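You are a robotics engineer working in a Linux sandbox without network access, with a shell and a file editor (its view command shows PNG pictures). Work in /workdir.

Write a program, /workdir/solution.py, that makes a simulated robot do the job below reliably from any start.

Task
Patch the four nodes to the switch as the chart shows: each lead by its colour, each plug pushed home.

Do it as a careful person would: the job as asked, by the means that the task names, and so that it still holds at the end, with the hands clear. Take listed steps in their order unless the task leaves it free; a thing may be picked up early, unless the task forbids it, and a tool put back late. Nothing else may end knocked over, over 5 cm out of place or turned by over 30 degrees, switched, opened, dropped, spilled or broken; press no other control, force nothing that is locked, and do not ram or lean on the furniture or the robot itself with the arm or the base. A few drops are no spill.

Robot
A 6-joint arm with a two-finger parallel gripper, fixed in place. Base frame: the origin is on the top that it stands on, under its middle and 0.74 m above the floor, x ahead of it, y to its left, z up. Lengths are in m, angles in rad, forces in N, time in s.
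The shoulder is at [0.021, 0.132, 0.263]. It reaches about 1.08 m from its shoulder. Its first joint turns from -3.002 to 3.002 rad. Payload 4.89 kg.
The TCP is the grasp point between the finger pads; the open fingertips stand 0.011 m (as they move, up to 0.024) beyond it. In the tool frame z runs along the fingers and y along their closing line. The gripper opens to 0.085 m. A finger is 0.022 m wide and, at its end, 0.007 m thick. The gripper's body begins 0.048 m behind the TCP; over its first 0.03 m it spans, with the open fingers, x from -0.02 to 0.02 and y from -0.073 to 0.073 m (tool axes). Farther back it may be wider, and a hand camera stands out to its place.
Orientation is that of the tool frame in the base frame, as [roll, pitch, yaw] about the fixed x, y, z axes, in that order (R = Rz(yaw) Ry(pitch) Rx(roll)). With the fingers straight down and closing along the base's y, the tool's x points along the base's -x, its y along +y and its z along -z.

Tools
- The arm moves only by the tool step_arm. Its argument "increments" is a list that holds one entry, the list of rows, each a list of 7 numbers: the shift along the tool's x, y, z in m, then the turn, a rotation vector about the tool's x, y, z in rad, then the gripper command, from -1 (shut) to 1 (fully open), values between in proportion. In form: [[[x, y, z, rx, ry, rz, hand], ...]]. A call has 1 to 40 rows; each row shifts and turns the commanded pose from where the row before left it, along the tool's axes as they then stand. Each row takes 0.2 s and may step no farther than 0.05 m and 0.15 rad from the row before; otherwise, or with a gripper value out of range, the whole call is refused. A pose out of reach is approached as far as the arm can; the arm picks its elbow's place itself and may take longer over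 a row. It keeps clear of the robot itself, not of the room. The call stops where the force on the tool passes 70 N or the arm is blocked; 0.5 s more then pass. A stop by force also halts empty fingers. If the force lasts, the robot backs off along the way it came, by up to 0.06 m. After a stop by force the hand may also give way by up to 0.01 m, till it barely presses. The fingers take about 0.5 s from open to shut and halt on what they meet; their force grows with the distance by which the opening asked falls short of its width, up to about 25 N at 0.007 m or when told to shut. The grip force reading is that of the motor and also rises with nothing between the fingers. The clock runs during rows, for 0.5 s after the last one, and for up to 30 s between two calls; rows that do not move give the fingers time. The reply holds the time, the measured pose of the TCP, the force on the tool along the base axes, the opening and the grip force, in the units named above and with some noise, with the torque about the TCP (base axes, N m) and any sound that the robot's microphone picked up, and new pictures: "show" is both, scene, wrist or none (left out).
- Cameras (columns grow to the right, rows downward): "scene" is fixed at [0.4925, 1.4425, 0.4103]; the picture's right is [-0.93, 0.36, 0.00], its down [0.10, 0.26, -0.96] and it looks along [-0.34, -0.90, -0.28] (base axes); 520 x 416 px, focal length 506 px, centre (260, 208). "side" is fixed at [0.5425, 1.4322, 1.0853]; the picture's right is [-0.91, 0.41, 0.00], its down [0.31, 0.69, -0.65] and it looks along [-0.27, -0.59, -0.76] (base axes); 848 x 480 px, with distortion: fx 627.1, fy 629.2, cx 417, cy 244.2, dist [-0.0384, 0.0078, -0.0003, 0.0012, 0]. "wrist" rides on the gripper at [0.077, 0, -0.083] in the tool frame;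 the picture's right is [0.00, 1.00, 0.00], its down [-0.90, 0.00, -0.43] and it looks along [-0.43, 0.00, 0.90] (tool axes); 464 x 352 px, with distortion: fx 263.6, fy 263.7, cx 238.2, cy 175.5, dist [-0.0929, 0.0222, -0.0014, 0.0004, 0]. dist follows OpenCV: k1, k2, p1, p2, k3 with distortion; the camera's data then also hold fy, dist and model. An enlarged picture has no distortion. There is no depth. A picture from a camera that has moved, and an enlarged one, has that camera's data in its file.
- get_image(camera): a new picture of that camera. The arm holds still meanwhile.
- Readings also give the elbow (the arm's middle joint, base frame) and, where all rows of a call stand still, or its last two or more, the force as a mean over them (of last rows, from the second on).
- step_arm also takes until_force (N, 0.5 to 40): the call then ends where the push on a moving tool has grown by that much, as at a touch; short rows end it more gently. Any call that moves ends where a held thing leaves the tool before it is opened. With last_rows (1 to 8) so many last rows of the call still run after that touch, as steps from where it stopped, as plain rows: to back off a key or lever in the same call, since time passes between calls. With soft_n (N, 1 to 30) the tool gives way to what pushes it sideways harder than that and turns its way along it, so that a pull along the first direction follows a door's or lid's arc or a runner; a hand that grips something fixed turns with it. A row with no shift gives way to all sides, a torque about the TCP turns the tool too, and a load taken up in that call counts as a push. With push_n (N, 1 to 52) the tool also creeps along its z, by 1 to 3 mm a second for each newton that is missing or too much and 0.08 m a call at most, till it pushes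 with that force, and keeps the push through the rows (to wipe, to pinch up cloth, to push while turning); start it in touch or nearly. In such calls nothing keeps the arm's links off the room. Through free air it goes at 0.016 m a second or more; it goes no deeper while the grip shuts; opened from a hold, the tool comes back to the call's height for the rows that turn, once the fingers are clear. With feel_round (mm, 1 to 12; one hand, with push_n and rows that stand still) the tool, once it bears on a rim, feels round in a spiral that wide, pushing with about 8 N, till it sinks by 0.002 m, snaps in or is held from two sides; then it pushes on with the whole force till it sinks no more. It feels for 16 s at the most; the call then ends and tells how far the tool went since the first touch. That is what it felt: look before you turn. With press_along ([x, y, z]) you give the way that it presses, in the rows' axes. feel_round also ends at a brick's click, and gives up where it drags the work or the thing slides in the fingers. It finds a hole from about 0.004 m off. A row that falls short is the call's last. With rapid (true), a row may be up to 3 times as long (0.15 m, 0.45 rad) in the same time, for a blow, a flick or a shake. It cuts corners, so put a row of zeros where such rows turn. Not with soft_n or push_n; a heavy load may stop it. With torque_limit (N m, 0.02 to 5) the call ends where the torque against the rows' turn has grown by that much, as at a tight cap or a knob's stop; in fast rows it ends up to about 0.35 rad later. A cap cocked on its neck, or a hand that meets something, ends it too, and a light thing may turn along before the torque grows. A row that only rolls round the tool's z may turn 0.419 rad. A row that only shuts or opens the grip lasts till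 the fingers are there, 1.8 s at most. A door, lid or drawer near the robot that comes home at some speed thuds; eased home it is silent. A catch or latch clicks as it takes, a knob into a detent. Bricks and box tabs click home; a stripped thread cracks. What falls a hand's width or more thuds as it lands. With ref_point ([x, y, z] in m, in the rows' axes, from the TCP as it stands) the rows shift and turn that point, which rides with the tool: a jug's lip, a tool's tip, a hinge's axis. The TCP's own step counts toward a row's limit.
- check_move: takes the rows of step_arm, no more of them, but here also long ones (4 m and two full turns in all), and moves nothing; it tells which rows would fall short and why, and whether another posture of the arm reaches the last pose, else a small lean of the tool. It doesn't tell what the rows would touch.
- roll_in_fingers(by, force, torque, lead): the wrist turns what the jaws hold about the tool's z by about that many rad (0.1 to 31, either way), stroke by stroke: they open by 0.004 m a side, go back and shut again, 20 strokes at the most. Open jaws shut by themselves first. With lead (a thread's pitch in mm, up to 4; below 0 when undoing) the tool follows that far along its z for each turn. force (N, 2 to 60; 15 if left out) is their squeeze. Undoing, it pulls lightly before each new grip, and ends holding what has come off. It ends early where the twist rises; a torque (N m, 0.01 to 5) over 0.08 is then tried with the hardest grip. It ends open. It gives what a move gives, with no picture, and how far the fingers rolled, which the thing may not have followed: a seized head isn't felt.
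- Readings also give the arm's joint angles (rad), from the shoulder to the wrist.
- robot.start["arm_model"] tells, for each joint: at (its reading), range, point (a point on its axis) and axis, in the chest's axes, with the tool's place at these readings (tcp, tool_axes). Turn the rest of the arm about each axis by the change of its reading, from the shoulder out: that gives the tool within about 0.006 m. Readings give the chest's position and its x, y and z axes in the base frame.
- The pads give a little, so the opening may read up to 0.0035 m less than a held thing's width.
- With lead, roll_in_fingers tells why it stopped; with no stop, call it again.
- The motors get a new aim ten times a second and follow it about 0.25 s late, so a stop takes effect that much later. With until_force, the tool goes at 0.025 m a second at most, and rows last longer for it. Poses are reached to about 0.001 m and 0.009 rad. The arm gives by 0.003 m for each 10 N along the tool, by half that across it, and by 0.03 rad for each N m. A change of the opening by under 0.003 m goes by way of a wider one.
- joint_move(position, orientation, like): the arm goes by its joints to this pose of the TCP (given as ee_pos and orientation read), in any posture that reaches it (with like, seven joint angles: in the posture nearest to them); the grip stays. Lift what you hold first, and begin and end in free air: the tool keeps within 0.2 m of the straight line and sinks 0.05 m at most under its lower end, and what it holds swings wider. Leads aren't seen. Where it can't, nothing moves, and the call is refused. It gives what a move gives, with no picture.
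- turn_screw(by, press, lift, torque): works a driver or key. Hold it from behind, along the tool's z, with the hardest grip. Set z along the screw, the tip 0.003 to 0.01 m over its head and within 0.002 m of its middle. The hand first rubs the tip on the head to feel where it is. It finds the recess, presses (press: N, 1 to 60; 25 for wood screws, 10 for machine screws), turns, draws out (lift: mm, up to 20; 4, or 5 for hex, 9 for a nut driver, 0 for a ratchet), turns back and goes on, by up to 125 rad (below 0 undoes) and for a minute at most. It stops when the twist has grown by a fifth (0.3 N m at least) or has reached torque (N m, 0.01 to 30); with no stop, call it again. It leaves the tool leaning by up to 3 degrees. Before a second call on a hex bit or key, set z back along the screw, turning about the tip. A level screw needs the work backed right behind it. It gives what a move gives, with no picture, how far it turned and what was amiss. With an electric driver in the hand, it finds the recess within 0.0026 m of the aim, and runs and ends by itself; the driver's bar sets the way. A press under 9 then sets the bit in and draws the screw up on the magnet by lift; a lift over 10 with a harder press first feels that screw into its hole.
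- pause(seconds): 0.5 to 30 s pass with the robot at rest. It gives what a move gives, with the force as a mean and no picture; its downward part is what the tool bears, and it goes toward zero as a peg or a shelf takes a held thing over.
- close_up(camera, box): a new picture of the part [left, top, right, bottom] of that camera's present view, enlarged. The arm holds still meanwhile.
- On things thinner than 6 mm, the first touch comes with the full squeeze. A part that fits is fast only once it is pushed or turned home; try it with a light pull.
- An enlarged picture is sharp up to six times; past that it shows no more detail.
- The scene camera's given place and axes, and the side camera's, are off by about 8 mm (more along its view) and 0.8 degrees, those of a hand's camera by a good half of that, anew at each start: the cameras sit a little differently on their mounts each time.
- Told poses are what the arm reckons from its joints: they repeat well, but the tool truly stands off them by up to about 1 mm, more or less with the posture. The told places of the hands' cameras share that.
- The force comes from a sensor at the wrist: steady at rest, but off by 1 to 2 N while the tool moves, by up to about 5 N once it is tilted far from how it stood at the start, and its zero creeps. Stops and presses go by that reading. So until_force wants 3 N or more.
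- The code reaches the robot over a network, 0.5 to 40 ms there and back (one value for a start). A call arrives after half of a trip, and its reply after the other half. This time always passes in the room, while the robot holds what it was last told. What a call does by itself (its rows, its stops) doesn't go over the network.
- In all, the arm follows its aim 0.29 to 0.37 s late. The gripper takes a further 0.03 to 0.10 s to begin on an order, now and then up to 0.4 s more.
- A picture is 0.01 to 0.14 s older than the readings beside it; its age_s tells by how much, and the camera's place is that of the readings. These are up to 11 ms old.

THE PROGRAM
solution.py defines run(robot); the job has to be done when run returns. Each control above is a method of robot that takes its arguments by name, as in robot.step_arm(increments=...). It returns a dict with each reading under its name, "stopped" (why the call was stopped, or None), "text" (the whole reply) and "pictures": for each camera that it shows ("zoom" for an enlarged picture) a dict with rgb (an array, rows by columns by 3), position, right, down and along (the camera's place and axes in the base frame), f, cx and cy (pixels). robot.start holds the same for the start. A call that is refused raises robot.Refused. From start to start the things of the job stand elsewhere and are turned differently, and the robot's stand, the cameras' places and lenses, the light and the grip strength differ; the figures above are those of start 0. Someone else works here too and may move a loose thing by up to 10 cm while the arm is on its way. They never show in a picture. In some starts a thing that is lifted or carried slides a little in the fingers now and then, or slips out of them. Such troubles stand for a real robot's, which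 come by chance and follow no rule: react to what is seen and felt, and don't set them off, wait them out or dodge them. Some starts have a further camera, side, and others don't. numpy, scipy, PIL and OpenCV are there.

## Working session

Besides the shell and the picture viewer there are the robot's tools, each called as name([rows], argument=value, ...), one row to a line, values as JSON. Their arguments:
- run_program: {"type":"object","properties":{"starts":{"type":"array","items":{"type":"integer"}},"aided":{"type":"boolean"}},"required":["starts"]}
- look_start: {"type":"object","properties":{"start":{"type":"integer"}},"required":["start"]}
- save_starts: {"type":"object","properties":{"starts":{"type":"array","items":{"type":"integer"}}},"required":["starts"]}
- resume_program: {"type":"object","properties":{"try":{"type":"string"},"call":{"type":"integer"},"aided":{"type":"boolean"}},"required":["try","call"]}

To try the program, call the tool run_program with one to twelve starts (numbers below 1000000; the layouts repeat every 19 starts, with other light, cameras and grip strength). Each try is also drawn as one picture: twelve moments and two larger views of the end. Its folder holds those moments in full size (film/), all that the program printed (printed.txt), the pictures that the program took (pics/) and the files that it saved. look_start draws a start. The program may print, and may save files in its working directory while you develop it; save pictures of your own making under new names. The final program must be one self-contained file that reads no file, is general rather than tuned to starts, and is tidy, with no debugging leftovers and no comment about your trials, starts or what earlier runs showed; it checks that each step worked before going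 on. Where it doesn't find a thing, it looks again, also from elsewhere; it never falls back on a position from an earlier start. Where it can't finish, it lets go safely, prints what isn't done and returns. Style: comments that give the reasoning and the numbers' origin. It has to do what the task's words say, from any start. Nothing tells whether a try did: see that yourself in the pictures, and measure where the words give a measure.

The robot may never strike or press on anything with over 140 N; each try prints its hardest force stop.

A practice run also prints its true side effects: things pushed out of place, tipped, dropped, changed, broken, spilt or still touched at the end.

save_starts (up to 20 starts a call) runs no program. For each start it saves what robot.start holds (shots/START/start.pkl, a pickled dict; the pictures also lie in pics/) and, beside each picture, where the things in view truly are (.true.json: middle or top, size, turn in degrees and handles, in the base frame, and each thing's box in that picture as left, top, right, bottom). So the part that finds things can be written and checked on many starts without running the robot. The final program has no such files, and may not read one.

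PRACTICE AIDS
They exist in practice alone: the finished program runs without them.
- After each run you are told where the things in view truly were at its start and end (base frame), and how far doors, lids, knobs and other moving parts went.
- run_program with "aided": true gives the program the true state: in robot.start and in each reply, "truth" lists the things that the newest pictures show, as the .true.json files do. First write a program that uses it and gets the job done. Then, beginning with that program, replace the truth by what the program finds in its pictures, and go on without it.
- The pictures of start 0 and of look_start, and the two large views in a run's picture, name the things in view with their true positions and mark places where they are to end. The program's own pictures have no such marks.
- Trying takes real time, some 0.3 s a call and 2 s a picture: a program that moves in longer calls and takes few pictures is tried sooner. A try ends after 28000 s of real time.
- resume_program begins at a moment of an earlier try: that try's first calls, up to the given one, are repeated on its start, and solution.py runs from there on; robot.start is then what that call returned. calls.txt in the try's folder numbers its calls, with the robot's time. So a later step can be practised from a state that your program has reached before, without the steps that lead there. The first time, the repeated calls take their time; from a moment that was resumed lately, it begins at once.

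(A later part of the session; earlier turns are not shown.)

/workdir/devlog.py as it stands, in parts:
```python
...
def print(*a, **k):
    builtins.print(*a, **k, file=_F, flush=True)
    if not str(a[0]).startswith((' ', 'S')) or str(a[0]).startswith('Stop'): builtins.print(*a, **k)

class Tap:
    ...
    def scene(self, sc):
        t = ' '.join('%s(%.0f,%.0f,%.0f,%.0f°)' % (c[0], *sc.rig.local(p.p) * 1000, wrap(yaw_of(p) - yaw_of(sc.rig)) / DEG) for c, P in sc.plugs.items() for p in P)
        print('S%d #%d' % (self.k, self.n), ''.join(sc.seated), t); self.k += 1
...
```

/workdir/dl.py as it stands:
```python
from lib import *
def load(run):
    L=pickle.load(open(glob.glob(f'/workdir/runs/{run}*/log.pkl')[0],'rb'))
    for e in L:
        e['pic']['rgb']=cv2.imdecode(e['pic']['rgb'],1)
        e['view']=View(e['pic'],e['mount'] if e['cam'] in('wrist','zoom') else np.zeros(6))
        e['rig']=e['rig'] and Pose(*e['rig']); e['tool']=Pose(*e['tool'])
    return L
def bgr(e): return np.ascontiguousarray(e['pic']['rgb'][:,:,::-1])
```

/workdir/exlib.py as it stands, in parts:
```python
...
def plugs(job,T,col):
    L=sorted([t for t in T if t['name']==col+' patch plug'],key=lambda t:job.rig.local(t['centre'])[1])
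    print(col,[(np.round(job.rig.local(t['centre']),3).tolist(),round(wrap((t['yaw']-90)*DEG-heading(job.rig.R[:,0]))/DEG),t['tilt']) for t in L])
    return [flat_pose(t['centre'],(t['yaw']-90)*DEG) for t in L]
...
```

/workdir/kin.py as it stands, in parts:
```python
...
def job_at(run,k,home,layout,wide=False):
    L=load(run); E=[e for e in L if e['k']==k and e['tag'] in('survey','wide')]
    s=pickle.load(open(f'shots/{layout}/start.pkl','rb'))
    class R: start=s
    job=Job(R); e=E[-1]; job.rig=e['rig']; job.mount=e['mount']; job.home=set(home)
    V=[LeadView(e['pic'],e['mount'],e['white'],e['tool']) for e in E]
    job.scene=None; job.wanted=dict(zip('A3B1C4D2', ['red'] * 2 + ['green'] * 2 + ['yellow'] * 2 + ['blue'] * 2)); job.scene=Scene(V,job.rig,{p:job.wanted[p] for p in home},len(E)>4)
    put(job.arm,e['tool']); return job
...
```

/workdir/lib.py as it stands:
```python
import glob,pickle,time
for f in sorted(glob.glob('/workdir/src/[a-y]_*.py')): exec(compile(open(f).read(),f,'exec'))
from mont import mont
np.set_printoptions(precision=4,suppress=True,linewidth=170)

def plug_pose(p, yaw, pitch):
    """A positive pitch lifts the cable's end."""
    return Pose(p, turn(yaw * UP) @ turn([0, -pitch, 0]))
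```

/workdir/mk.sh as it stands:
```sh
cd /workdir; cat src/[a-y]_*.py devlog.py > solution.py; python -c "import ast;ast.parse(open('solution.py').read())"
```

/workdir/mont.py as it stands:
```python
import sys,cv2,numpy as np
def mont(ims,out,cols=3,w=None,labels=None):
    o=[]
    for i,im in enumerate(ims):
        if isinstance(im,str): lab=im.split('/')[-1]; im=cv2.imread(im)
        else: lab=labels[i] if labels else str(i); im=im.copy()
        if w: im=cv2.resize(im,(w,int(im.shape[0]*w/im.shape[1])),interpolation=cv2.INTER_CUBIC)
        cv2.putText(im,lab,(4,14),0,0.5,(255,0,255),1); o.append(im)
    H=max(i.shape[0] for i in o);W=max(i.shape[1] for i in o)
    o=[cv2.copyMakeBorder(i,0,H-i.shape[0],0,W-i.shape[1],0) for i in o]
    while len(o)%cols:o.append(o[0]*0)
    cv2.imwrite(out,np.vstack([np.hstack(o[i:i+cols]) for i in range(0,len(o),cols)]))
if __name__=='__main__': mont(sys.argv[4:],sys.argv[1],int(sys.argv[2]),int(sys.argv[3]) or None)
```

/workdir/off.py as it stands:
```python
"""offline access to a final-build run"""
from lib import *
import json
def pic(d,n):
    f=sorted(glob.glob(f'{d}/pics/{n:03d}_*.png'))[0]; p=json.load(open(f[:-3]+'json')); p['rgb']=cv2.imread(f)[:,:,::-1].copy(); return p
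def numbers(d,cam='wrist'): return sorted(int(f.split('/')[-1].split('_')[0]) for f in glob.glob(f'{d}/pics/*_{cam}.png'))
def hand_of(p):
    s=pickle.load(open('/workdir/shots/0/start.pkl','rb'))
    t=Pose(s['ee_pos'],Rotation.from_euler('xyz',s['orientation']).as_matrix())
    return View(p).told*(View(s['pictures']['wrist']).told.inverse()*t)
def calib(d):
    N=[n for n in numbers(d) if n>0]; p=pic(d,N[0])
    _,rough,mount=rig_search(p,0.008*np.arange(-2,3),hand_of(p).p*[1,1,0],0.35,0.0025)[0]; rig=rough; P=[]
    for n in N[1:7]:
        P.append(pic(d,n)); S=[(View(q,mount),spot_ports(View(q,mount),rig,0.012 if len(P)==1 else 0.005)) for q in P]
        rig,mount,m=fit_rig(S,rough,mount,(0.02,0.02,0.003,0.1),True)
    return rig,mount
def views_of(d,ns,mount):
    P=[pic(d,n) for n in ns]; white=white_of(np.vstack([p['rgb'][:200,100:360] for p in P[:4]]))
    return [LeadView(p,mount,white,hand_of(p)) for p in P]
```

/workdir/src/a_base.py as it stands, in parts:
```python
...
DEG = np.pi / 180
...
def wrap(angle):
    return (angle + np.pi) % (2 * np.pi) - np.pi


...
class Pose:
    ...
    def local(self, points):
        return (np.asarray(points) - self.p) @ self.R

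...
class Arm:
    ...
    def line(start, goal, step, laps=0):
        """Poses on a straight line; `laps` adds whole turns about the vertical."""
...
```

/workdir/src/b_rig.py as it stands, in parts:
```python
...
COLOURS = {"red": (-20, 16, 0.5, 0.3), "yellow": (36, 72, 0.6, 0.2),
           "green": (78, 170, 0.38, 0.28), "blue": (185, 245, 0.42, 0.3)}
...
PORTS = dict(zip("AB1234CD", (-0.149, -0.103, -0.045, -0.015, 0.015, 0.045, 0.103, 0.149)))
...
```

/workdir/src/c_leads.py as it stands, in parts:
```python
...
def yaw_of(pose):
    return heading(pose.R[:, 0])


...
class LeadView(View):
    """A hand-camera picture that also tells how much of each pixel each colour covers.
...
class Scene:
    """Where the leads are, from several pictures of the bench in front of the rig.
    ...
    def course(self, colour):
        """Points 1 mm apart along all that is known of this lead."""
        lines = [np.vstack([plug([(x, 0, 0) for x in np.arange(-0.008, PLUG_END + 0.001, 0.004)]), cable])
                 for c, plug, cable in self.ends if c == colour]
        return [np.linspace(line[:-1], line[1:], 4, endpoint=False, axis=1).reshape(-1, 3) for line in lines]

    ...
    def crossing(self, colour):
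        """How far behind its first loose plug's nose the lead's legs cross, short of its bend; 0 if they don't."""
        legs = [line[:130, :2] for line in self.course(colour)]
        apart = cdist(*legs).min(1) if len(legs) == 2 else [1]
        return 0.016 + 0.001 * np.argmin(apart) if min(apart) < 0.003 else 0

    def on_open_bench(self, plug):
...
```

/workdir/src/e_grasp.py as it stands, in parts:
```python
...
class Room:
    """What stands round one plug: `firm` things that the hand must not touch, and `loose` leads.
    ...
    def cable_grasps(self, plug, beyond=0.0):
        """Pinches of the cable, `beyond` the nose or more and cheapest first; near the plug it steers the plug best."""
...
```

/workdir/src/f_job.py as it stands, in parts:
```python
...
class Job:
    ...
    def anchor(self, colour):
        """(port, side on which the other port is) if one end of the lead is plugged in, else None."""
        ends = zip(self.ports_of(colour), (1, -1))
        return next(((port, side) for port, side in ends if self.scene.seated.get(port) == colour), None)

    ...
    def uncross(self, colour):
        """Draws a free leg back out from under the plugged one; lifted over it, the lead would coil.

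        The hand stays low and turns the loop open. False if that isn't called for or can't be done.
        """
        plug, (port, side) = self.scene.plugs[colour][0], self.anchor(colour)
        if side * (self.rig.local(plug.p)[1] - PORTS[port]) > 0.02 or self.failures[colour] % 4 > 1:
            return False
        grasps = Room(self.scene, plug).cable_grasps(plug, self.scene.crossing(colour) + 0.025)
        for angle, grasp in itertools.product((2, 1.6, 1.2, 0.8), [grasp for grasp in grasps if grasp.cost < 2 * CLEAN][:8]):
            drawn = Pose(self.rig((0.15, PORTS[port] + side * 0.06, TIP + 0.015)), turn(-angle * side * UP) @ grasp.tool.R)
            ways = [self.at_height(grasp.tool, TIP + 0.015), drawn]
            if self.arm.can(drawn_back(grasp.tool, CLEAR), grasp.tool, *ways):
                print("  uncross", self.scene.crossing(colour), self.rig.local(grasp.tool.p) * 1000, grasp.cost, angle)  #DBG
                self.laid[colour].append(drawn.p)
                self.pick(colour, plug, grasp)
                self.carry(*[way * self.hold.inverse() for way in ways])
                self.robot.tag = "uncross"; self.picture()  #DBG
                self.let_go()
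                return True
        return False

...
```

```bash
cd /workdir && python - <<'EOF'
from dl import *
from mont import mont
ims=[];lab=[]
for run,ks in (('035_start1143',(16,18,19,22,23,24)),('035_start1146',(15,17,18,19)),('035_start1149',(22,)),('035_start1140',(19,))):
    L=load(run)
    for k in ks:
        E=[e for e in L if e['k']==k and e['tag']=='survey']
        if len(E)>3: ims.append(bgr(E[0])[:300]); lab.append(f'{run[-4:]} S{k}')
mont(ims,'v/m.png',4,400,lab)
EOF
grep -v "skip 0.1 0.17 0.19$" runs/035_start1143/details.txt | tail -22 | cut -c1-170
```

```text
  cost 2.6 grip 0.0023 [ 0.1  1.2 -0.5]
S22 #701 A34CB2D g(141,-96,6,125°)
  next green False {('blue', 'red'), ('green', 'red'), ('yellow', 'blue')} 
  lay green [141.4 -96.4   6. ] [150.   7.   6.] 5.8 False
  above [ 3.1 -1.4  0. ] 1 17 0.341 True  gentle 0.0145  cost 5.7 grip 0.0145 [-0.1  1.  -0.1]
  heights [71, 71]   [714 stop: stopped in row 37: the force on the tool changed by as much as was ask]
the lead was stopped on its way; looking again
S23 #732 A34CB2D g(134,15,6,-80°)
  next green False {('blue', 'red'), ('green', 'red'), ('yellow', 'blue')} 
  lay green [134.2  15.4   6. ] [150.  37.   6.] -1.3 True
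  cost 3.7 grip 0.0027 [-0.3  1.1  0.2]
  heights [71, 71]S24 #751 A34CB2D g(142,10,6,-88°)
  next green False {('blue', 'red'), ('green', 'red'), ('yellow', 'blue')} 
  above [-2.4  0.8  0. ] -1 -13 0.484 Truethe green plug isn't where it was; looking again
S25 #765 A34CB2D g(142,10,6,-88°)
  next green False {('blue', 'red'), ('green', 'red'), ('yellow', 'blue')} 
  above [-2.2  0.8  0. ] -1 -12 0.481 Truethe green plug isn't where it was; looking again
S26 #779 A34CB2D g(141,10,6,-88°)
  next green False {('blue', 'red'), ('green', 'red'), ('yellow', 'blue')} 
  above [-2.1  0.7  0. ] -1 -12 0.486 Truethe green plug isn't where it was; looking again
Stopped: too many troubles (dev)
Not patched: 1
```

View /workdir/v/m.png

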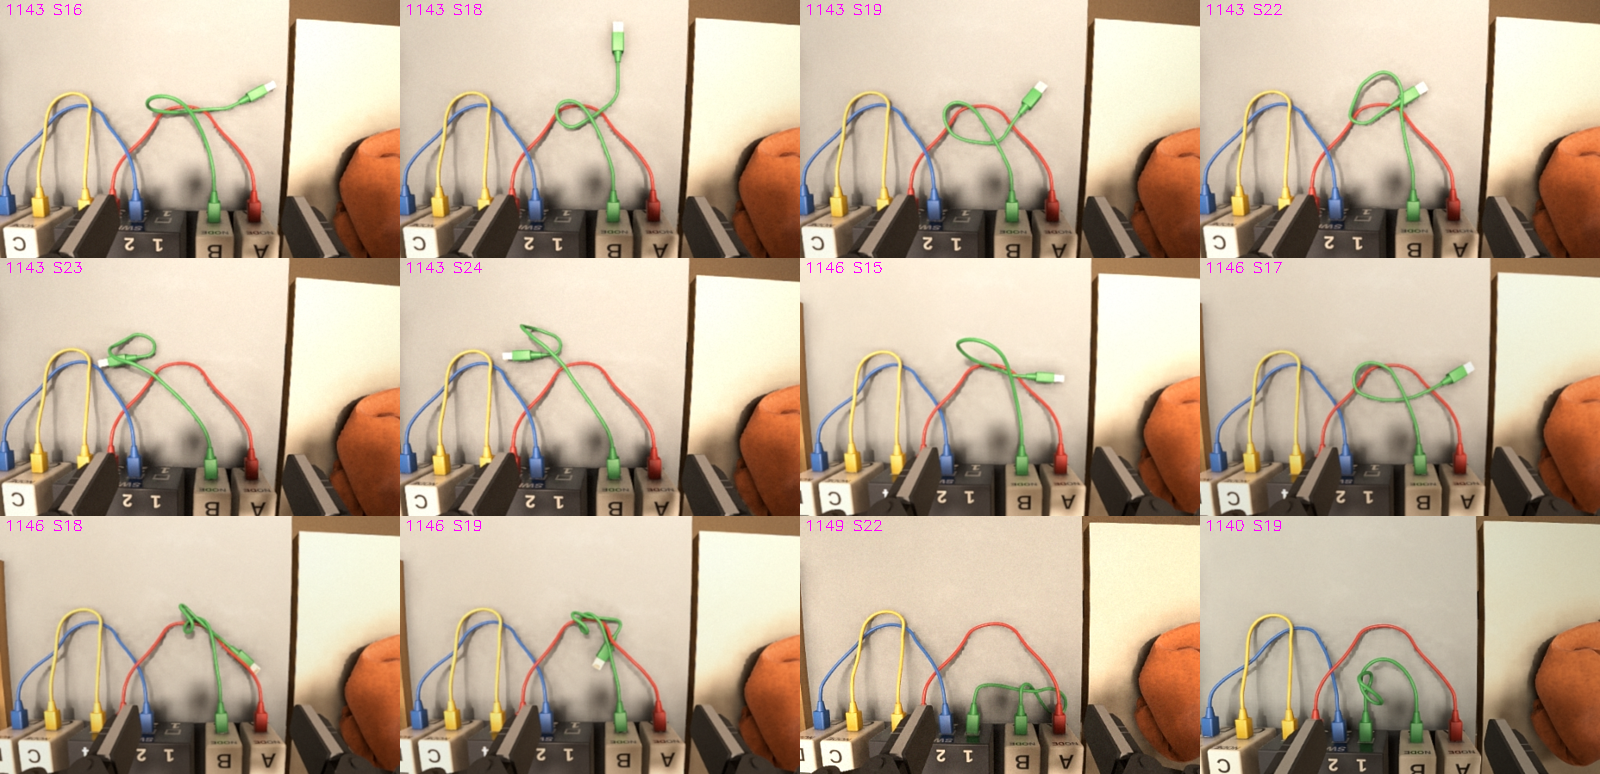

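```bash
cd /workdir && sh mk.sh && python - <<'EOF'
from kin import *
for run,k,home,c in (('035_start1143',16,'A34CB2D','green'),('035_start1146',15,'A34CB2D','green'),('035_start1140',10,'A34CB2D','green'),('035_start1149',18,'A34C12D','green'),('035_start1149',14,'A3C2D','yellow')):
    job=job_at(run,k,home,int(run[-4:])%19); sc=job.scene
    print(run,k,sc.crossing(c), job.anchor(c))
    for cc,p,cab in sc.ends:
        if cc==c: print('  ',(sc.rig.local(p.p)*1000).round(),round(wrap(yaw_of(p)-yaw_of(sc.rig))/DEG),(sc.rig.local(cab)[::4]*1000).round().astype(int).tolist())
    L=sc.course(c); A=cdist(L[0][:,:2],L[1][:,:2]); i,j=np.nonzero(A<0.002); print('   touch',sorted(set(zip(i//10*10,j//10*10)))[:4])
EOF
```

```text
035_start1143 16 0.109 ('B', 1)
   [ 147. -155.    6.] 117 [[135, -130, 6], [129, -115, 7], [129, -99, 9], [127, -84, 9], [123, -68, 10], [123, -54, 17], [123, -40, 25], [127, -29, 36]]
   [  11. -103.   42.] 0 [[39, -103, 42], [55, -102, 40], [71, -99, 37], [86, -94, 39], [100, -88, 44], [113, -82, 48], [125, -73, 55], [133, -61, 59], [135, -45, 58], [131, -31, 53]]
   touch [(np.int64(90), np.int64(120)), (np.int64(90), np.int64(130))]
035_start1146 15 0.07300000000000001 ('B', 1)
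   [ 114. -135.    6.] 87 [[116, -107, 6], [119, -91, 7], [125, -76, 9], [129, -62, 15], [134, -50, 24]]
   [  11. -103.   42.] 0 [[39, -103, 43], [55, -101, 45], [71, -99, 45], [86, -97, 47], [101, -93, 51], [114, -89, 60], [127, -85, 69], [139, -77, 75], [148, -64, 75], [149, -48, 75]]
   touch [(np.int64(50), np.int64(120))]
035_start1140 10 0.11 ('B', 1)
   [ 146. -157.    6.] 120 [[132, -132, 6], [125, -118, 6], [123, -102, 6], [120, -87, 6], [117, -71, 8], [117, -57, 15], [117, -43, 22], [121, -31, 31]]
   [  11. -103.   42.] 0 [[39, -103, 42], [55, -101, 42], [71, -97, 42], [86, -93, 42], [101, -86, 42], [115, -80, 45], [126, -69, 50], [133, -56, 53], [134, -40, 53]]
   touch [(np.int64(90), np.int64(110)), (np.int64(90), np.int64(120))]
035_start1149 18 0.08 ('1', -1)
   [145. -46.   6.] -153 [[120, -58, 6], [108, -68, 7], [99, -81, 9], [91, -95, 12], [86, -109, 17], [85, -122, 26], [88, -135, 34], [97, -141, 45], [109, -137, 55], [117, -125, 61]]
   [ 11. -45.  42.] 0 [[39, -46, 42], [55, -47, 42], [70, -52, 42], [84, -60, 42], [96, -71, 43], [105, -83, 46], [115, -94, 53], [121, -107, 58], [118, -122, 61], [109, -135, 61]]
   touch [(np.int64(60), np.int64(100)), (np.int64(60), np.int64(110)), (np.int64(160), np.int64(170)), (np.int64(170), np.int64(160))]
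035_start1149 14 0 ('C', -1)
   [144.  28.   6.] 34 [[167, 43, 6], [177, 55, 6], [179, 71, 6], [179, 87, 6], [178, 102, 6], [175, 118, 6], [174, 134, 6], [167, 148, 6], [154, 158, 6], [139, 162, 6]]
   [ 11. 103.  42.] 0 [[39, 103, 42], [54, 108, 41], [69, 110, 37], [84, 114, 33], [97, 123, 30], [108, 134, 28], [118, 146, 24], [129, 156, 18], [144, 158, 15], [159, 152, 13]]
   touch []
```

```bash
cd /workdir && python - <<'EOF'
def edit(p,*pairs):
    s=open(p).read()
    for a,b in pairs:
        assert s.count(a)==1,(s.count(a),a); s=s.replace(a,b)
    open(p,'w').write(s)
edit('src/c_leads.py',('''        """How far behind its first loose plug's nose the lead's legs cross, short of its bend; 0 if they don't."""
        legs = [line[:130, :2] for line in self.course(colour)]
        apart = cdist(*legs).min(1) if len(legs) == 2 else [1]
        return 0.016 + 0.001 * np.argmin(apart) if min(apart) < 0.003 else 0
''','''        """How far behind its first loose plug's nose the lead's legs cross; 0 if they don't.

        The two courses also meet at the bend, some 330 mm on in sum; a loop takes up at least 70 mm of that.
        """
        legs = [line[:, :2] for line in self.course(colour)]
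        meetings = np.argwhere(cdist(*legs) < 0.003) if len(legs) == 2 else ()
        return max((0.016 + 0.001 * i for i, j in meetings if i + j < 260), default=0)
'''))
edit('src/f_job.py',('''        if side * (self.rig.local(plug.p)[1] - PORTS[port]) > 0.02 or self.failures[colour] % 4 > 1:
            return False
        grasps = Room(self.scene, plug).cable_grasps(plug, self.scene.crossing(colour) + 0.025)
''','''        tried_enough = self.failures[colour] % 4 > 1 or len(self.laid[colour]) > 7
        if tried_enough or side * (self.rig.local(plug.p)[1] - PORTS[port]) > 0.02:
            return False
        grasps = Room(self.scene, plug).cable_grasps(plug, self.scene.crossing(colour) + 0.02)
'''))
EOF
sh mk.sh; python - <<'EOF'
from kin import *
for run,k,home,c in (('035_start1143',22,'A34CB2D','green'),('034_start394',0,'3','red'),('034_start394',1,'3','red'),('031_start579',1,'A32','blue'),('032_start579',0,'A32','blue')):
    job=job_at(run,k,home,int(run.split('start')[1])%19); print(run,k,{c:round(job.scene.crossing(c),3) for c in COLOURS})
EOF
```

```text
035_start1143 22 {'red': 0, 'yellow': 0, 'green': np.float64(0.037), 'blue': 0}
034_start394 0 {'red': np.float64(0.084), 'yellow': 0, 'green': 0, 'blue': 0}
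034_start394 1 {'red': 0, 'yellow': 0, 'green': 0, 'blue': 0}
031_start579 1 {'red': 0, 'yellow': 0, 'green': 0, 'blue': 0}
032_start579 0 {'red': 0, 'yellow': 0, 'green': 0, 'blue': np.float64(0.127)}
```

```bash
cd /workdir && nproc && cat > t25.py <<'EOF'
from dl import *
from multiprocessing import Pool
def one(run):
    L=load(run); out=[]; n=0
    for k in sorted({e['k'] for e in L}):
        E=[e for e in L if e['k']==k and e['tag'] in('survey','wide')]
        if len(E)<4: continue
        e=E[-1]; W=dict(zip('A3B1C4D2', ['red'] * 2 + ['green'] * 2 + ['yellow'] * 2 + ['blue'] * 2))
        sc=Scene([LeadView(x['pic'],x['mount'],x['white'],x['tool']) for x in E],e['rig'],{p:W[p] for p in e['home']},len(E)>4); n+=1
        for c in COLOURS:
            if not sc.plugs[c]: continue
            legs=[l[:130,:2] for l in sc.course(c)]; old=len(legs)==2 and cdist(*legs).min()<0.003
            if old or sc.crossing(c): out.append((run,k,c,len(sc.plugs[c]),bool(old),round(float(sc.crossing(c)),3)))
    return n,out
if __name__=='__main__':
    R=[d.split('/')[-1] for d in sorted(glob.glob('runs/026*')+glob.glob('runs/027*'))]
    res=Pool(3).map(one,R); print(sum(n for n,_ in res))
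    for _,o in res:
        for x in o: print(*x)
EOF
OMP_NUM_THREADS=1 timeout 560 python t25.py
```

```text
2
```

```bash
cd /workdir && pkill -f t25.py; sh mk.sh && grep -c STRESS solution.py
```

```text
0
```

run_program(starts=[1334,1338,1339,1341,1343,1344,1345,1346,1347,1348], aided=true)

```text
start 1334: the program ran to its end; ended at 1074 s after 569 calls; force stops 0; side effects: none; picture: runs/036_start1334/film.png
truly, at the start (base frame, m): red patch lead middle [0.3, 0.768, 0.003]; red patch plug middle [0.207, 0.754, 0.006], turned 85.0 degrees; red patch plug middle [0.211, 0.797, 0.006], turned 85.0 degrees; green patch lead middle [0.298, 0.612, 0.003]; green patch plug middle [0.208, 0.584, 0.006], turned 94.0 degrees; green patch plug middle [0.205, 0.627, 0.006], turned 94.0 degrees; yellow patch lead middle [0.256, 0.902, 0.003]; yellow patch plug middle [0.181, 0.849, 0.006], turned 115.0 degrees; yellow patch plug middle [0.162, 0.888, 0.006], turned 115.0 degrees; blue patch lead middle [0.229, 0.708, 0.003]; blue patch plug middle [0.138, 0.686, 0.006], turned 90.0 degrees; blue patch plug middle [0.138, 0.729, 0.006], turned 90.0 degrees; patch chart middle [-0.129, 0.764, 0.13], turned 90.0 degrees; orange t-shirt middle [0.127, 0.393, 0.03], its own corners (two of the hem, then the upper outer ends) [[0.162, 0.382, 0.001], [0.152, 0.324, 0.002], [0.171, 0.361, 0.023], [0.092, 0.393, 0.001]], the middle of its top edge [0.093, 0.329, 0.002], 21% lying open; patch rig middle [0.031, 0.74, 0.039], turned 94.0 degrees
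truly, at the end (base frame, m): red patch lead middle [0.176, 0.682, 0.023]; red patch plug middle [0.101, 0.596, 0.042], turned 96.0 degrees; red patch plug middle [0.092, 0.758, 0.042], turned 91.0 degrees; green patch lead middle [0.185, 0.676, 0.024]; green patch plug middle [0.099, 0.641, 0.043], turned 94.0 degrees; green patch plug middle [0.095, 0.699, 0.042], turned 94.0 degrees; yellow patch lead middle [0.175, 0.82, 0.023]; yellow patch plug middle [0.089, 0.789, 0.042], turned 93.0 degrees; yellow patch plug middle [0.086, 0.847, 0.042], turned 93.0 degrees; blue patch lead middle [0.168, 0.816, 0.021]; blue patch plug middle [0.093, 0.73, 0.042], turned 96.0 degrees; blue patch plug middle [0.084, 0.892, 0.042], turned 92.0 degrees; patch rig middle [0.031, 0.74, 0.039], turned 93.0 degrees; yellow node module middle [0.178, 0.955, 0.03], turned 90.0 degrees; green node module middle [0.083, 0.955, 0.03], turned 90.0 degrees; orange node module middle [0.178, 0.997, 0.03], turned 90.0 degrees
the yellow plug didn't lie flat; looking again
All four leads are patched and latched.

start 1338: the program ran to its end; ended at 1056 s after 518 calls; force stops 0; side effects: none; picture: runs/036_start1338/film.png
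truly, at the start (base frame, m): red patch lead middle [0.23, 0.787, 0.003]; red patch plug middle [0.137, 0.769, 0.006], turned 87.0 degrees; red patch plug middle [0.139, 0.812, 0.006], turned 87.0 degrees; green patch lead middle [0.274, 0.62, 0.003]; green patch plug middle [0.184, 0.596, 0.006], turned 92.0 degrees; green patch plug middle [0.182, 0.639, 0.006], turned 92.0 degrees; yellow patch lead middle [0.307, 0.885, 0.003]; yellow patch plug middle [0.22, 0.85, 0.006], turned 99.0 degrees; yellow patch plug middle [0.214, 0.893, 0.006], turned 99.0 degrees; blue patch lead middle [0.272, 0.717, 0.003]; blue patch plug middle [0.182, 0.691, 0.006], turned 93.0 degrees; blue patch plug middle [0.18, 0.734, 0.006], turned 93.0 degrees; orange t-shirt middle [0.127, 0.393, 0.03], its own corners (two of the hem, then the upper outer ends) [[0.162, 0.382, 0.002], [0.152, 0.324, 0.002], [0.171, 0.361, 0.023], [0.092, 0.393, 0.002]], the middle of its top edge [0.093, 0.329, 0.002], 21% lying open
truly, at the end (base frame, m): red patch lead middle [0.179, 0.672, 0.021]; red patch plug middle [0.1, 0.592, 0.042], turned 91.0 degrees; red patch plug middle [0.099, 0.754, 0.042], turned 88.0 degrees; green patch lead middle [0.187, 0.666, 0.022]; green patch plug middle [0.1, 0.637, 0.043], turned 90.0 degrees; green patch plug middle [0.1, 0.695, 0.042], turned 90.0 degrees; yellow patch lead middle [0.188, 0.814, 0.025]; yellow patch plug middle [0.099, 0.785, 0.042], turned 90.0 degrees; yellow patch plug middle [0.1, 0.843, 0.042], turned 90.0 degrees; blue patch lead middle [0.18, 0.808, 0.024]; blue patch plug middle [0.1, 0.726, 0.042], turned 93.0 degrees; blue patch plug middle [0.1, 0.888, 0.042], turned 89.0 degrees; patch rig middle [0.038, 0.74, 0.04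], turned 90.0 degrees; yellow node module middle [0.178, 0.955, 0.031], turned 90.0 degrees; green node module middle [0.083, 0.955, 0.031], turned 90.0 degrees; patch chart middle [-0.083, 0.723, 0.13], turned 89.0 degrees
All four leads are patched and latched.

start 1339: the program ran to its end; ended at 1047 s after 522 calls; force stops 0; side effects: none; picture: runs/036_start1339/film.png
truly, at the start (base frame, m): red patch lead middle [0.262, 0.765, 0.003]; red patch plug middle [0.168, 0.762, 0.006], turned 79.0 degrees; red patch plug middle [0.176, 0.804, 0.006], turned 79.0 degrees; green patch lead middle [0.226, 0.62, 0.003]; green patch plug middle [0.135, 0.599, 0.006], turned 90.0 degrees; green patch plug middle [0.135, 0.642, 0.006], turned 90.0 degrees; yellow patch lead middle [0.28, 0.859, 0.003]; yellow patch plug middle [0.187, 0.849, 0.006], turned 83.0 degrees; yellow patch plug middle [0.192, 0.892, 0.006], turned 83.0 degrees; blue patch lead middle [0.313, 0.687, 0.003]; blue patch plug middle [0.222, 0.663, 0.006], turned 92.0 degrees; blue patch plug middle [0.221, 0.706, 0.006], turned 92.0 degrees; orange t-shirt middle [0.127, 0.393, 0.03], its own corners (two of the hem, then the upper outer ends) [[0.162, 0.382, 0.002], [0.152, 0.324, 0.002], [0.171, 0.361, 0.023], [0.092, 0.393, 0.002]], the middle of its top edge [0.093, 0.33, 0.002], 21% lying open
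truly, at the end (base frame, m): red patch lead middle [0.178, 0.672, 0.021]; red patch plug middle [0.099, 0.592, 0.042], turned 93.0 degrees; red patch plug middle [0.099, 0.754, 0.042], turned 88.0 degrees; green patch lead middle [0.187, 0.665, 0.023]; green patch plug middle [0.1, 0.637, 0.042], turned 90.0 degrees; green patch plug middle [0.1, 0.695, 0.043], turned 90.0 degrees; yellow patch lead middle [0.187, 0.814, 0.024]; yellow patch plug middle [0.1, 0.785, 0.042], turned 90.0 degrees; yellow patch plug middle [0.099, 0.843, 0.042], turned 90.0 degrees; blue patch lead middle [0.179, 0.807, 0.023]; blue patch plug middle [0.1, 0.726, 0.042], turned 93.0 degrees; blue patch plug middle [0.1, 0.888, 0.042], turned 87.0 degrees; patch rig middle [0.038, 0.74, 0.04], turned 90.0 degrees; yellow node module middle [0.178, 0.955, 0.031], turned 90.0 degrees; green node module middle [0.083, 0.955, 0.031], turned 90.0 degrees; patch chart middle [-0.108, 0.758, 0.13], turned 87.0 degrees
All four leads are patched and latched.

start 1341: the program ran to its end; ended at 1296 s after 677 calls; force stops 0; side effects: none; picture: runs/036_start1341/film.png
truly, at the start (base frame, m): red patch lead middle [0.284, 0.778, 0.003]; red patch plug middle [0.193, 0.758, 0.006], turned 90.0 degrees; red patch plug middle [0.193, 0.801, 0.006], turned 87.0 degrees; green patch lead middle [0.323, 0.622, 0.003]; green patch plug middle [0.231, 0.602, 0.006], turned 90.0 degrees; green patch plug middle [0.232, 0.645, 0.006], turned 90.0 degrees; yellow patch lead middle [0.312, 0.845, 0.019]; yellow patch plug middle [0.224, 0.858, 0.009], turned -7.0 degrees; yellow patch plug middle [0.235, 0.892, 0.007], turned 151.0 degrees; blue patch lead middle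 [0.25, 0.676, 0.003]; blue patch plug middle [0.157, 0.661, 0.006], turned 84.0 degrees; blue patch plug middle [0.161, 0.704, 0.006], turned 84.0 degrees
truly, at the end (base frame, m): red patch lead middle [0.172, 0.678, 0.024]; red patch plug middle [0.097, 0.593, 0.042], turned 96.0 degrees; red patch plug middle [0.088, 0.755, 0.042], turned 91.0 degrees; green patch lead middle [0.182, 0.671, 0.024]; green patch plug middle [0.094, 0.638, 0.042], turned 93.0 degrees; green patch plug middle [0.092, 0.696, 0.042], turned 93.0 degrees; yellow patch lead middle [0.125, 0.84, 0.012]; yellow patch plug middle [0.086, 0.786, 0.042], turned 96.0 degrees; yellow patch plug middle [0.133, 0.868, 0.008], turned 25.0 degrees; blue patch lead middle [0.165, 0.813, 0.022]; blue patch plug middle [0.091, 0.726, 0.042], turned 95.0 degrees; blue patch plug middle [0.081, 0.889, 0.042], turned 92.0 degrees; yellow node module middle [0.176, 0.955, 0.031], turned 90.0 degrees; patch rig middle [0.027, 0.737, 0.04], turned 93.0 degrees; green node module middle [0.081, 0.955, 0.031], turned 90.0 degrees; power module middle [0.276, 0.955, 0.026], turned 90.0 degrees
the yellow plug didn't lie flat; looking again
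the green plug didn't lie flat; looking again
the green plug didn't lie flat; looking again
the yellow plug didn't lie flat; looking again
no free yellow plug shows; looking again
the fingers met something beside the yellow plug; looking again
the yellow plug isn't where it was; looking again
Stopped: too many troubles (dev)
Traceback (most recent call last):
  File "solution.py", line 1650, in patch
    self.advance(colour, in_the_way)
    ~~~~~~~~~~~~^^^^^^^^^^^^^^^^^^^^
  File "solution.py", line 1304, in advance
    return self.second_plug(colour, free[0]) if len(free) == 1 else self.first_plug(colour)
           ~~~~~~~~~~~~~~~~^^^^^^^^^^^^^^^^^
  File "solution.py", line 1339, in second_plug
    return self.lay_elsewhere(colour)
           ~~~~~~~~~~~~~~~~~~^^^^^^^^
  File "solution.py", line 1391, in lay_elsewhere
    self.pick(colour, plug, grasp)
    ~~~~~~~~~^^^^^^^^^^^^^^^^^^^^^
  File "solution.py", line 1468, in pick
    raise Trouble(f"the {colour} plug isn't where it was")
<run_path>.Trouble: the yellow plug isn't where it was

During handling of the above exception, another exception occurred:

Traceback (most recent call last):
  File "solution.py", line 1665, in run
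    job.patch()
    ~~~~~~~~~^^
  File "solution.py", line 1655, in patch
    self.robot.trouble()  #DBG
    ~~~~~~~~~~~~~~~~~~^^
  File "solution.py", line 1709, in trouble
    if self.troubles >= 7: raise Trouble('too many troubles (dev)')
                           ^^^^^^^^^^^^^^^^^^^^^^^^^^^^^^^^^^^^^^^^
<run_path>.Trouble: too many troubles (dev)
Not patched: C

start 1343: the program ran to its end; ended at 813 s after 435 calls; force stops 0; side effects: none; picture: runs/036_start1343/film.png
truly, at the start (base frame, m): red patch lead middle [0.245, 0.788, 0.003]; red patch plug middle [0.155, 0.76, 0.006], turned 93.0 degrees; red patch plug middle [0.152, 0.803, 0.006], turned 93.0 degrees; green patch lead middle [0.332, 0.618, 0.003]; green patch plug middle [0.242, 0.592, 0.006], turned 94.0 degrees; green patch plug middle [0.24, 0.635, 0.006], turned 94.0 degrees; yellow patch lead middle [0.344, 0.816, 0.003]; yellow patch plug middle [0.255, 0.79, 0.007], turned 92.0 degrees; yellow patch plug middle [0.252, 0.833, 0.006], turned 93.0 degrees; blue patch lead middle [0.249, 0.684, 0.003]; blue patch plug middle [0.156, 0.67, 0.006], turned 85.0 degrees; blue patch plug middle [0.16, 0.713, 0.006], turned 85.0 degrees; orange t-shirt middle [0.127, 0.393, 0.03], its own corners (two of the hem, then the upper outer ends) [[0.162, 0.382, 0.002], [0.152, 0.324, 0.002], [0.171, 0.361, 0.023], [0.092, 0.393, 0.001]], the middle of its top edge [0.093, 0.33, 0.002], 21% lying open; patch rig middle [0.048, 0.742, 0.04], turned 89.0 degrees; patch chart middle [-0.082, 0.736, 0.13], turned 87.0 degrees
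truly, at the end (base frame, m): red patch lead middle [0.188, 0.673, 0.021]; red patch plug middle [0.108, 0.594, 0.042], turned 91.0 degrees; red patch plug middle [0.11, 0.756, 0.042], turned 87.0 degrees; green patch lead middle [0.197, 0.667, 0.024]; green patch plug middle [0.109, 0.639, 0.042], turned 90.0 degrees; green patch plug middle [0.109, 0.697, 0.042], turned 90.0 degrees; yellow patch lead middle [0.199, 0.815, 0.024]; yellow patch plug middle [0.111, 0.787, 0.042], turned 89.0 degrees; yellow patch plug middle [0.111, 0.845, 0.042], turned 90.0 degrees; blue patch lead middle [0.19, 0.809, 0.024]; blue patch plug middle [0.11, 0.728, 0.042], turned 92.0 degrees; blue patch plug middle [0.11, 0.891, 0.042], turned 89.0 degrees; patch rig middle [0.048, 0.742, 0.04], turned 90.0 degrees; yellow node module middle [0.178, 0.955, 0.031], turned 90.0 degrees; green node module middle [0.083, 0.955, 0.031], turned 90.0 degrees; patch chart middle [-0.082, 0.736, 0.13], turned 87.0 degrees
All four leads are patched and latched.

start 1344: the program ran to its end; ended at 843 s after 451 calls; force stops 0; side effects: none; picture: runs/036_start1344/film.png
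truly, at the start (base frame, m): red patch lead middle [0.245, 0.783, 0.003]; red patch plug middle [0.152, 0.769, 0.006], turned 85.0 degrees; red patch plug middle [0.155, 0.812, 0.006], turned 85.0 degrees; green patch lead middle [0.268, 0.612, 0.003]; green patch plug middle [0.177, 0.59, 0.006], turned 91.0 degrees; green patch plug middle [0.177, 0.633, 0.006], turned 91.0 degrees; yellow patch lead middle [0.265, 0.897, 0.003]; yellow patch plug middle [0.183, 0.853, 0.006], turned 105.0 degrees; yellow patch plug middle [0.172, 0.894, 0.006], turned 105.0 degrees; blue patch lead middle [0.315, 0.726, 0.003]; blue patch plug middle [0.224, 0.699, 0.006], turned 93.0 degrees; blue patch plug middle [0.222, 0.742, 0.006], turned 93.0 degrees; orange t-shirt middle [0.127, 0.393, 0.03], its own corners (two of the hem, then the upper outer ends) [[0.162, 0.382, 0.002], [0.152, 0.324, 0.002], [0.171, 0.361, 0.023], [0.092, 0.393, 0.002]], the middle of its top edge [0.093, 0.329, 0.002], 21% lying open
truly, at the end (base frame, m): red patch lead middle [0.167, 0.678, 0.022]; red patch plug middle [0.092, 0.595, 0.042], turned 93.0 degrees; red patch plug middle [0.085, 0.757, 0.042], turned 90.0 degrees; green patch lead middle [0.176, 0.673, 0.023]; green patch plug middle [0.09, 0.64, 0.042], turned 92.0 degrees; green patch plug middle [0.087, 0.698, 0.042], turned 93.0 degrees; yellow patch lead middle [0.171, 0.821, 0.025]; yellow patch plug middle [0.084, 0.788, 0.042], turned 92.0 degrees; yellow patch plug middle [0.082, 0.846, 0.042], turned 92.0 degrees; blue patch lead middle [0.163, 0.813, 0.025]; blue patch plug middle [0.086, 0.729, 0.042], turned 94.0 degrees; blue patch plug middle [0.08, 0.892, 0.042], turned 91.0 degrees; patch rig middle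 [0.024, 0.741, 0.04], turned 92.0 degrees; yellow node module middle [0.178, 0.955, 0.031], turned 90.0 degrees; green node module middle [0.083, 0.955, 0.031], turned 90.0 degrees; patch chart middle [-0.116, 0.743, 0.13], turned 86.0 degrees
All four leads are patched and latched.

start 1345: the program ran to its end; ended at 1058 s after 505 calls; force stops 0; side effects: none; picture: runs/036_start1345/film.png
truly, at the start (base frame, m): red patch lead middle [0.231, 0.783, 0.003]; red patch plug middle [0.143, 0.754, 0.006], turned 95.0 degrees; red patch plug middle [0.137, 0.795, 0.006], turned 92.0 degrees; green patch lead middle [0.312, 0.61, 0.003]; green patch plug middle [0.219, 0.6, 0.006], turned 83.0 degrees; green patch plug middle [0.224, 0.643, 0.006], turned 83.0 degrees; yellow patch lead middle [0.241, 0.834, 0.004]; yellow patch plug middle [0.153, 0.862, 0.006], turned 60.0 degrees; yellow patch plug middle [0.163, 0.88, 0.006], turned 73.0 degrees; blue patch lead middle [0.308, 0.759, 0.004]; blue patch plug middle [0.217, 0.737, 0.006], turned 90.0 degrees; blue patch plug middle [0.216, 0.779, 0.007], turned 90.0 degrees; orange t-shirt middle [0.127, 0.393, 0.03], its own corners (two of the hem, then the upper outer ends) [[0.162, 0.382, 0.002], [0.152, 0.324, 0.002], [0.171, 0.361, 0.023], [0.092, 0.393, 0.002]], the middle of its top edge [0.093, 0.33, 0.002], 21% lying open; patch chart middle [-0.111, 0.748, 0.13], turned 91.0 degrees; patch rig middle [0.038, 0.74, 0.04], turned 90.0 degrees
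truly, at the end (base frame, m): red patch lead middle [0.178, 0.673, 0.021]; red patch plug middle [0.099, 0.592, 0.042], turned 93.0 degrees; red patch plug middle [0.1, 0.754, 0.042], turned 89.0 degrees; green patch lead middle [0.187, 0.665, 0.023]; green patch plug middle [0.1, 0.637, 0.042], turned 90.0 degrees; green patch plug middle [0.1, 0.695, 0.042], turned 90.0 degrees; yellow patch lead middle [0.189, 0.814, 0.026]; yellow patch plug middle [0.1, 0.784, 0.042], turned 89.0 degrees; yellow patch plug middle [0.1, 0.843, 0.042], turned 90.0 degrees; blue patch lead middle [0.18, 0.807, 0.025]; blue patch plug middle [0.1, 0.726, 0.042], turned 93.0 degrees; blue patch plug middle [0.1, 0.888, 0.042], turned 89.0 degrees; patch rig middle [0.038, 0.74, 0.04], turned 90.0 degrees; yellow node module middle [0.178, 0.955, 0.031], turned 90.0 degrees; green node module middle [0.083, 0.955, 0.031], turned 90.0 degrees; orange node module middle [0.178, 0.997, 0.031], turned 90.0 degrees
All four leads are patched and latched.

start 1346: the program ran to its end; ended at 900 s after 470 calls; force stops 0; side effects: none; picture: runs/036_start1346/film.png
truly, at the start (base frame, m): red patch lead middle [0.244, 0.797, 0.003]; red patch plug middle [0.158, 0.759, 0.006], turned 100.0 degrees; red patch plug middle [0.15, 0.801, 0.006], turned 100.0 degrees; green patch lead middle [0.288, 0.608, 0.003]; green patch plug middle [0.199, 0.578, 0.006], turned 96.0 degrees; green patch plug middle [0.195, 0.621, 0.006], turned 96.0 degrees; yellow patch lead middle [0.299, 0.876, 0.003]; yellow patch plug middle [0.206, 0.863, 0.006], turned 84.0 degrees; yellow patch plug middle [0.21, 0.906, 0.006], turned 84.0 degrees; blue patch lead middle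 [0.245, 0.696, 0.003]; blue patch plug middle [0.154, 0.669, 0.006], turned 93.0 degrees; blue patch plug middle [0.152, 0.712, 0.006], turned 93.0 degrees; orange t-shirt middle [0.127, 0.393, 0.03], its own corners (two of the hem, then the upper outer ends) [[0.162, 0.382, 0.002], [0.152, 0.324, 0.002], [0.171, 0.361, 0.023], [0.092, 0.393, 0.002]], the middle of its top edge [0.093, 0.329, 0.002], 21% lying open
truly, at the end (base frame, m): red patch lead middle [0.167, 0.664, 0.021]; red patch plug middle [0.084, 0.588, 0.042], turned 89.0 degrees; red patch plug middle [0.093, 0.75, 0.042], turned 84.0 degrees; green patch lead middle [0.176, 0.657, 0.022]; green patch plug middle [0.087, 0.633, 0.042], turned 87.0 degrees; green patch plug middle [0.09, 0.691, 0.042], turned 87.0 degrees; yellow patch lead middle [0.184, 0.806, 0.025]; yellow patch plug middle [0.095, 0.781, 0.042], turned 87.0 degrees; yellow patch plug middle [0.097, 0.839, 0.042], turned 87.0 degrees; blue patch lead middle [0.175, 0.799, 0.024]; blue patch plug middle [0.092, 0.722, 0.042], turned 90.0 degrees; blue patch plug middle [0.1, 0.884, 0.042], turned 84.0 degrees; patch rig middle [0.031, 0.739, 0.04], turned 87.0 degrees; yellow node module middle [0.178, 0.955, 0.031], turned 90.0 degrees; green node module middle [0.083, 0.955, 0.031], turned 90.0 degrees; patch chart middle [-0.12, 0.745, 0.13], turned 89.0 degrees
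All four leads are patched and latched.

start 1347: the program ran to its end; ended at 1029 s after 503 calls; force stops 0; side effects: none; picture: runs/036_start1347/film.png
truly, at the start (base frame, m): red patch lead middle [0.231, 0.759, 0.003]; red patch plug middle [0.137, 0.758, 0.006], turned 77.0 degrees; red patch plug middle [0.147, 0.8, 0.006], turned 77.0 degrees; green patch lead middle [0.248, 0.633, 0.003]; green patch plug middle [0.167, 0.587, 0.006], turned 107.0 degrees; green patch plug middle [0.154, 0.628, 0.006], turned 107.0 degrees; yellow patch lead middle [0.308, 0.847, 0.003]; yellow patch plug middle [0.214, 0.844, 0.006], turned 79.0 degrees; yellow patch plug middle [0.223, 0.886, 0.006], turned 79.0 degrees; blue patch lead middle [0.321, 0.693, 0.003]; blue patch plug middle [0.229, 0.67, 0.006], turned 92.0 degrees; blue patch plug middle [0.229, 0.712, 0.006], turned 90.0 degrees; orange t-shirt middle [0.127, 0.393, 0.03], its own corners (two of the hem, then the upper outer ends) [[0.162, 0.382, 0.001], [0.152, 0.324, 0.002], [0.171, 0.361, 0.023], [0.092, 0.393, 0.001]], the middle of its top edge [0.093, 0.33, 0.002], 21% lying open
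truly, at the end (base frame, m): red patch lead middle [0.178, 0.669, 0.021]; red patch plug middle [0.097, 0.592, 0.042], turned 90.0 degrees; red patch plug middle [0.102, 0.754, 0.042], turned 86.0 degrees; green patch lead middle [0.186, 0.663, 0.022]; green patch plug middle [0.098, 0.637, 0.042], turned 88.0 degrees; green patch plug middle [0.1, 0.695, 0.041], turned 88.0 degrees; yellow patch lead middle [0.192, 0.81, 0.024]; yellow patch plug middle [0.103, 0.785, 0.042], turned 88.0 degrees; yellow patch plug middle [0.105, 0.843, 0.042], turned 88.0 degrees; blue patch lead middle [0.183, 0.803, 0.023]; blue patch plug middle [0.1, 0.725, 0.042], turned 89.0 degrees; blue patch plug middle [0.107, 0.888, 0.042], turned 86.0 degrees; patch rig middle [0.04, 0.742, 0.039], turned 88.0 degrees; yellow node module middle [0.178, 0.955, 0.03], turned 90.0 degrees; green node module middle [0.083, 0.955, 0.03], turned 90.0 degrees; patch chart middle [-0.101, 0.73, 0.13], turned 89.0 degrees
All four leads are patched and latched.

start 1348: the program ran to its end; ended at 805 s after 426 calls; force stops 0; side effects: none; picture: runs/036_start1348/film.png
truly, at the start (base frame, m): red patch lead middle [0.652, -0.197, 0.003]; red patch plug middle [0.695, -0.28, 0.006], turned -166.0 degrees; red patch plug middle [0.653, -0.291, 0.006], turned -166.0 degrees; green patch lead middle [0.864, -0.227, 0.003]; green patch plug middle [0.864, -0.321, 0.006], turned 167.0 degrees; green patch plug middle [0.822, -0.311, 0.006], turned 167.0 degrees; yellow patch lead middle [0.55, -0.189, 0.003]; yellow patch plug middle [0.59, -0.274, 0.006], turned -168.0 degrees; yellow patch plug middle [0.548, -0.283, 0.006], turned -168.0 degrees; blue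 patch lead middle [0.781, -0.215, 0.003]; blue patch plug middle [0.782, -0.309, 0.006], turned 167.0 degrees; blue patch plug middle [0.74, -0.299, 0.006], turned 167.0 degrees; carrier board leaflet middle [0.31, -0.591, 0.133], turned 180.0 degrees; card holder middle [0.146, -0.322, 0.007], turned 180.0 degrees; red node module middle [0.453, -0.417, 0.031], turned 180.0 degrees; orange node module middle [0.453, -0.322, 0.031], turned 180.0 degrees
truly, at the end (base frame, m): red patch lead middle [0.762, -0.277, 0.023]; red patch plug middle [0.844, -0.355, 0.042], turned -177.0 degrees; red patch plug middle [0.681, -0.357, 0.042], turned 179.0 degrees; green patch lead middle [0.769, -0.268, 0.022]; green patch plug middle [0.799, -0.355, 0.042], turned -179.0 degrees; green patch plug middle [0.741, -0.356, 0.042], turned -179.0 degrees; yellow patch lead middle [0.621, -0.27, 0.022]; yellow patch plug middle [0.651, -0.358, 0.042], turned -179.0 degrees; yellow patch plug middle [0.593, -0.358, 0.042], turned -179.0 degrees; blue patch lead middle [0.629, -0.278, 0.022]; blue patch plug middle [0.71, -0.356, 0.042], turned -178.0 degrees; blue patch plug middle [0.548, -0.359, 0.042], turned 178.0 degrees; patch rig middle [0.697, -0.419, 0.04], turned -179.0 degrees; yellow node module middle [0.495, -0.322, 0.031], turned -180.0 degrees; power module middle [0.495, -0.222, 0.026], turned -180.0 degrees; green node module middle [0.495, -0.417, 0.031], turned -180.0 degrees
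All four leads are patched and latched.
```

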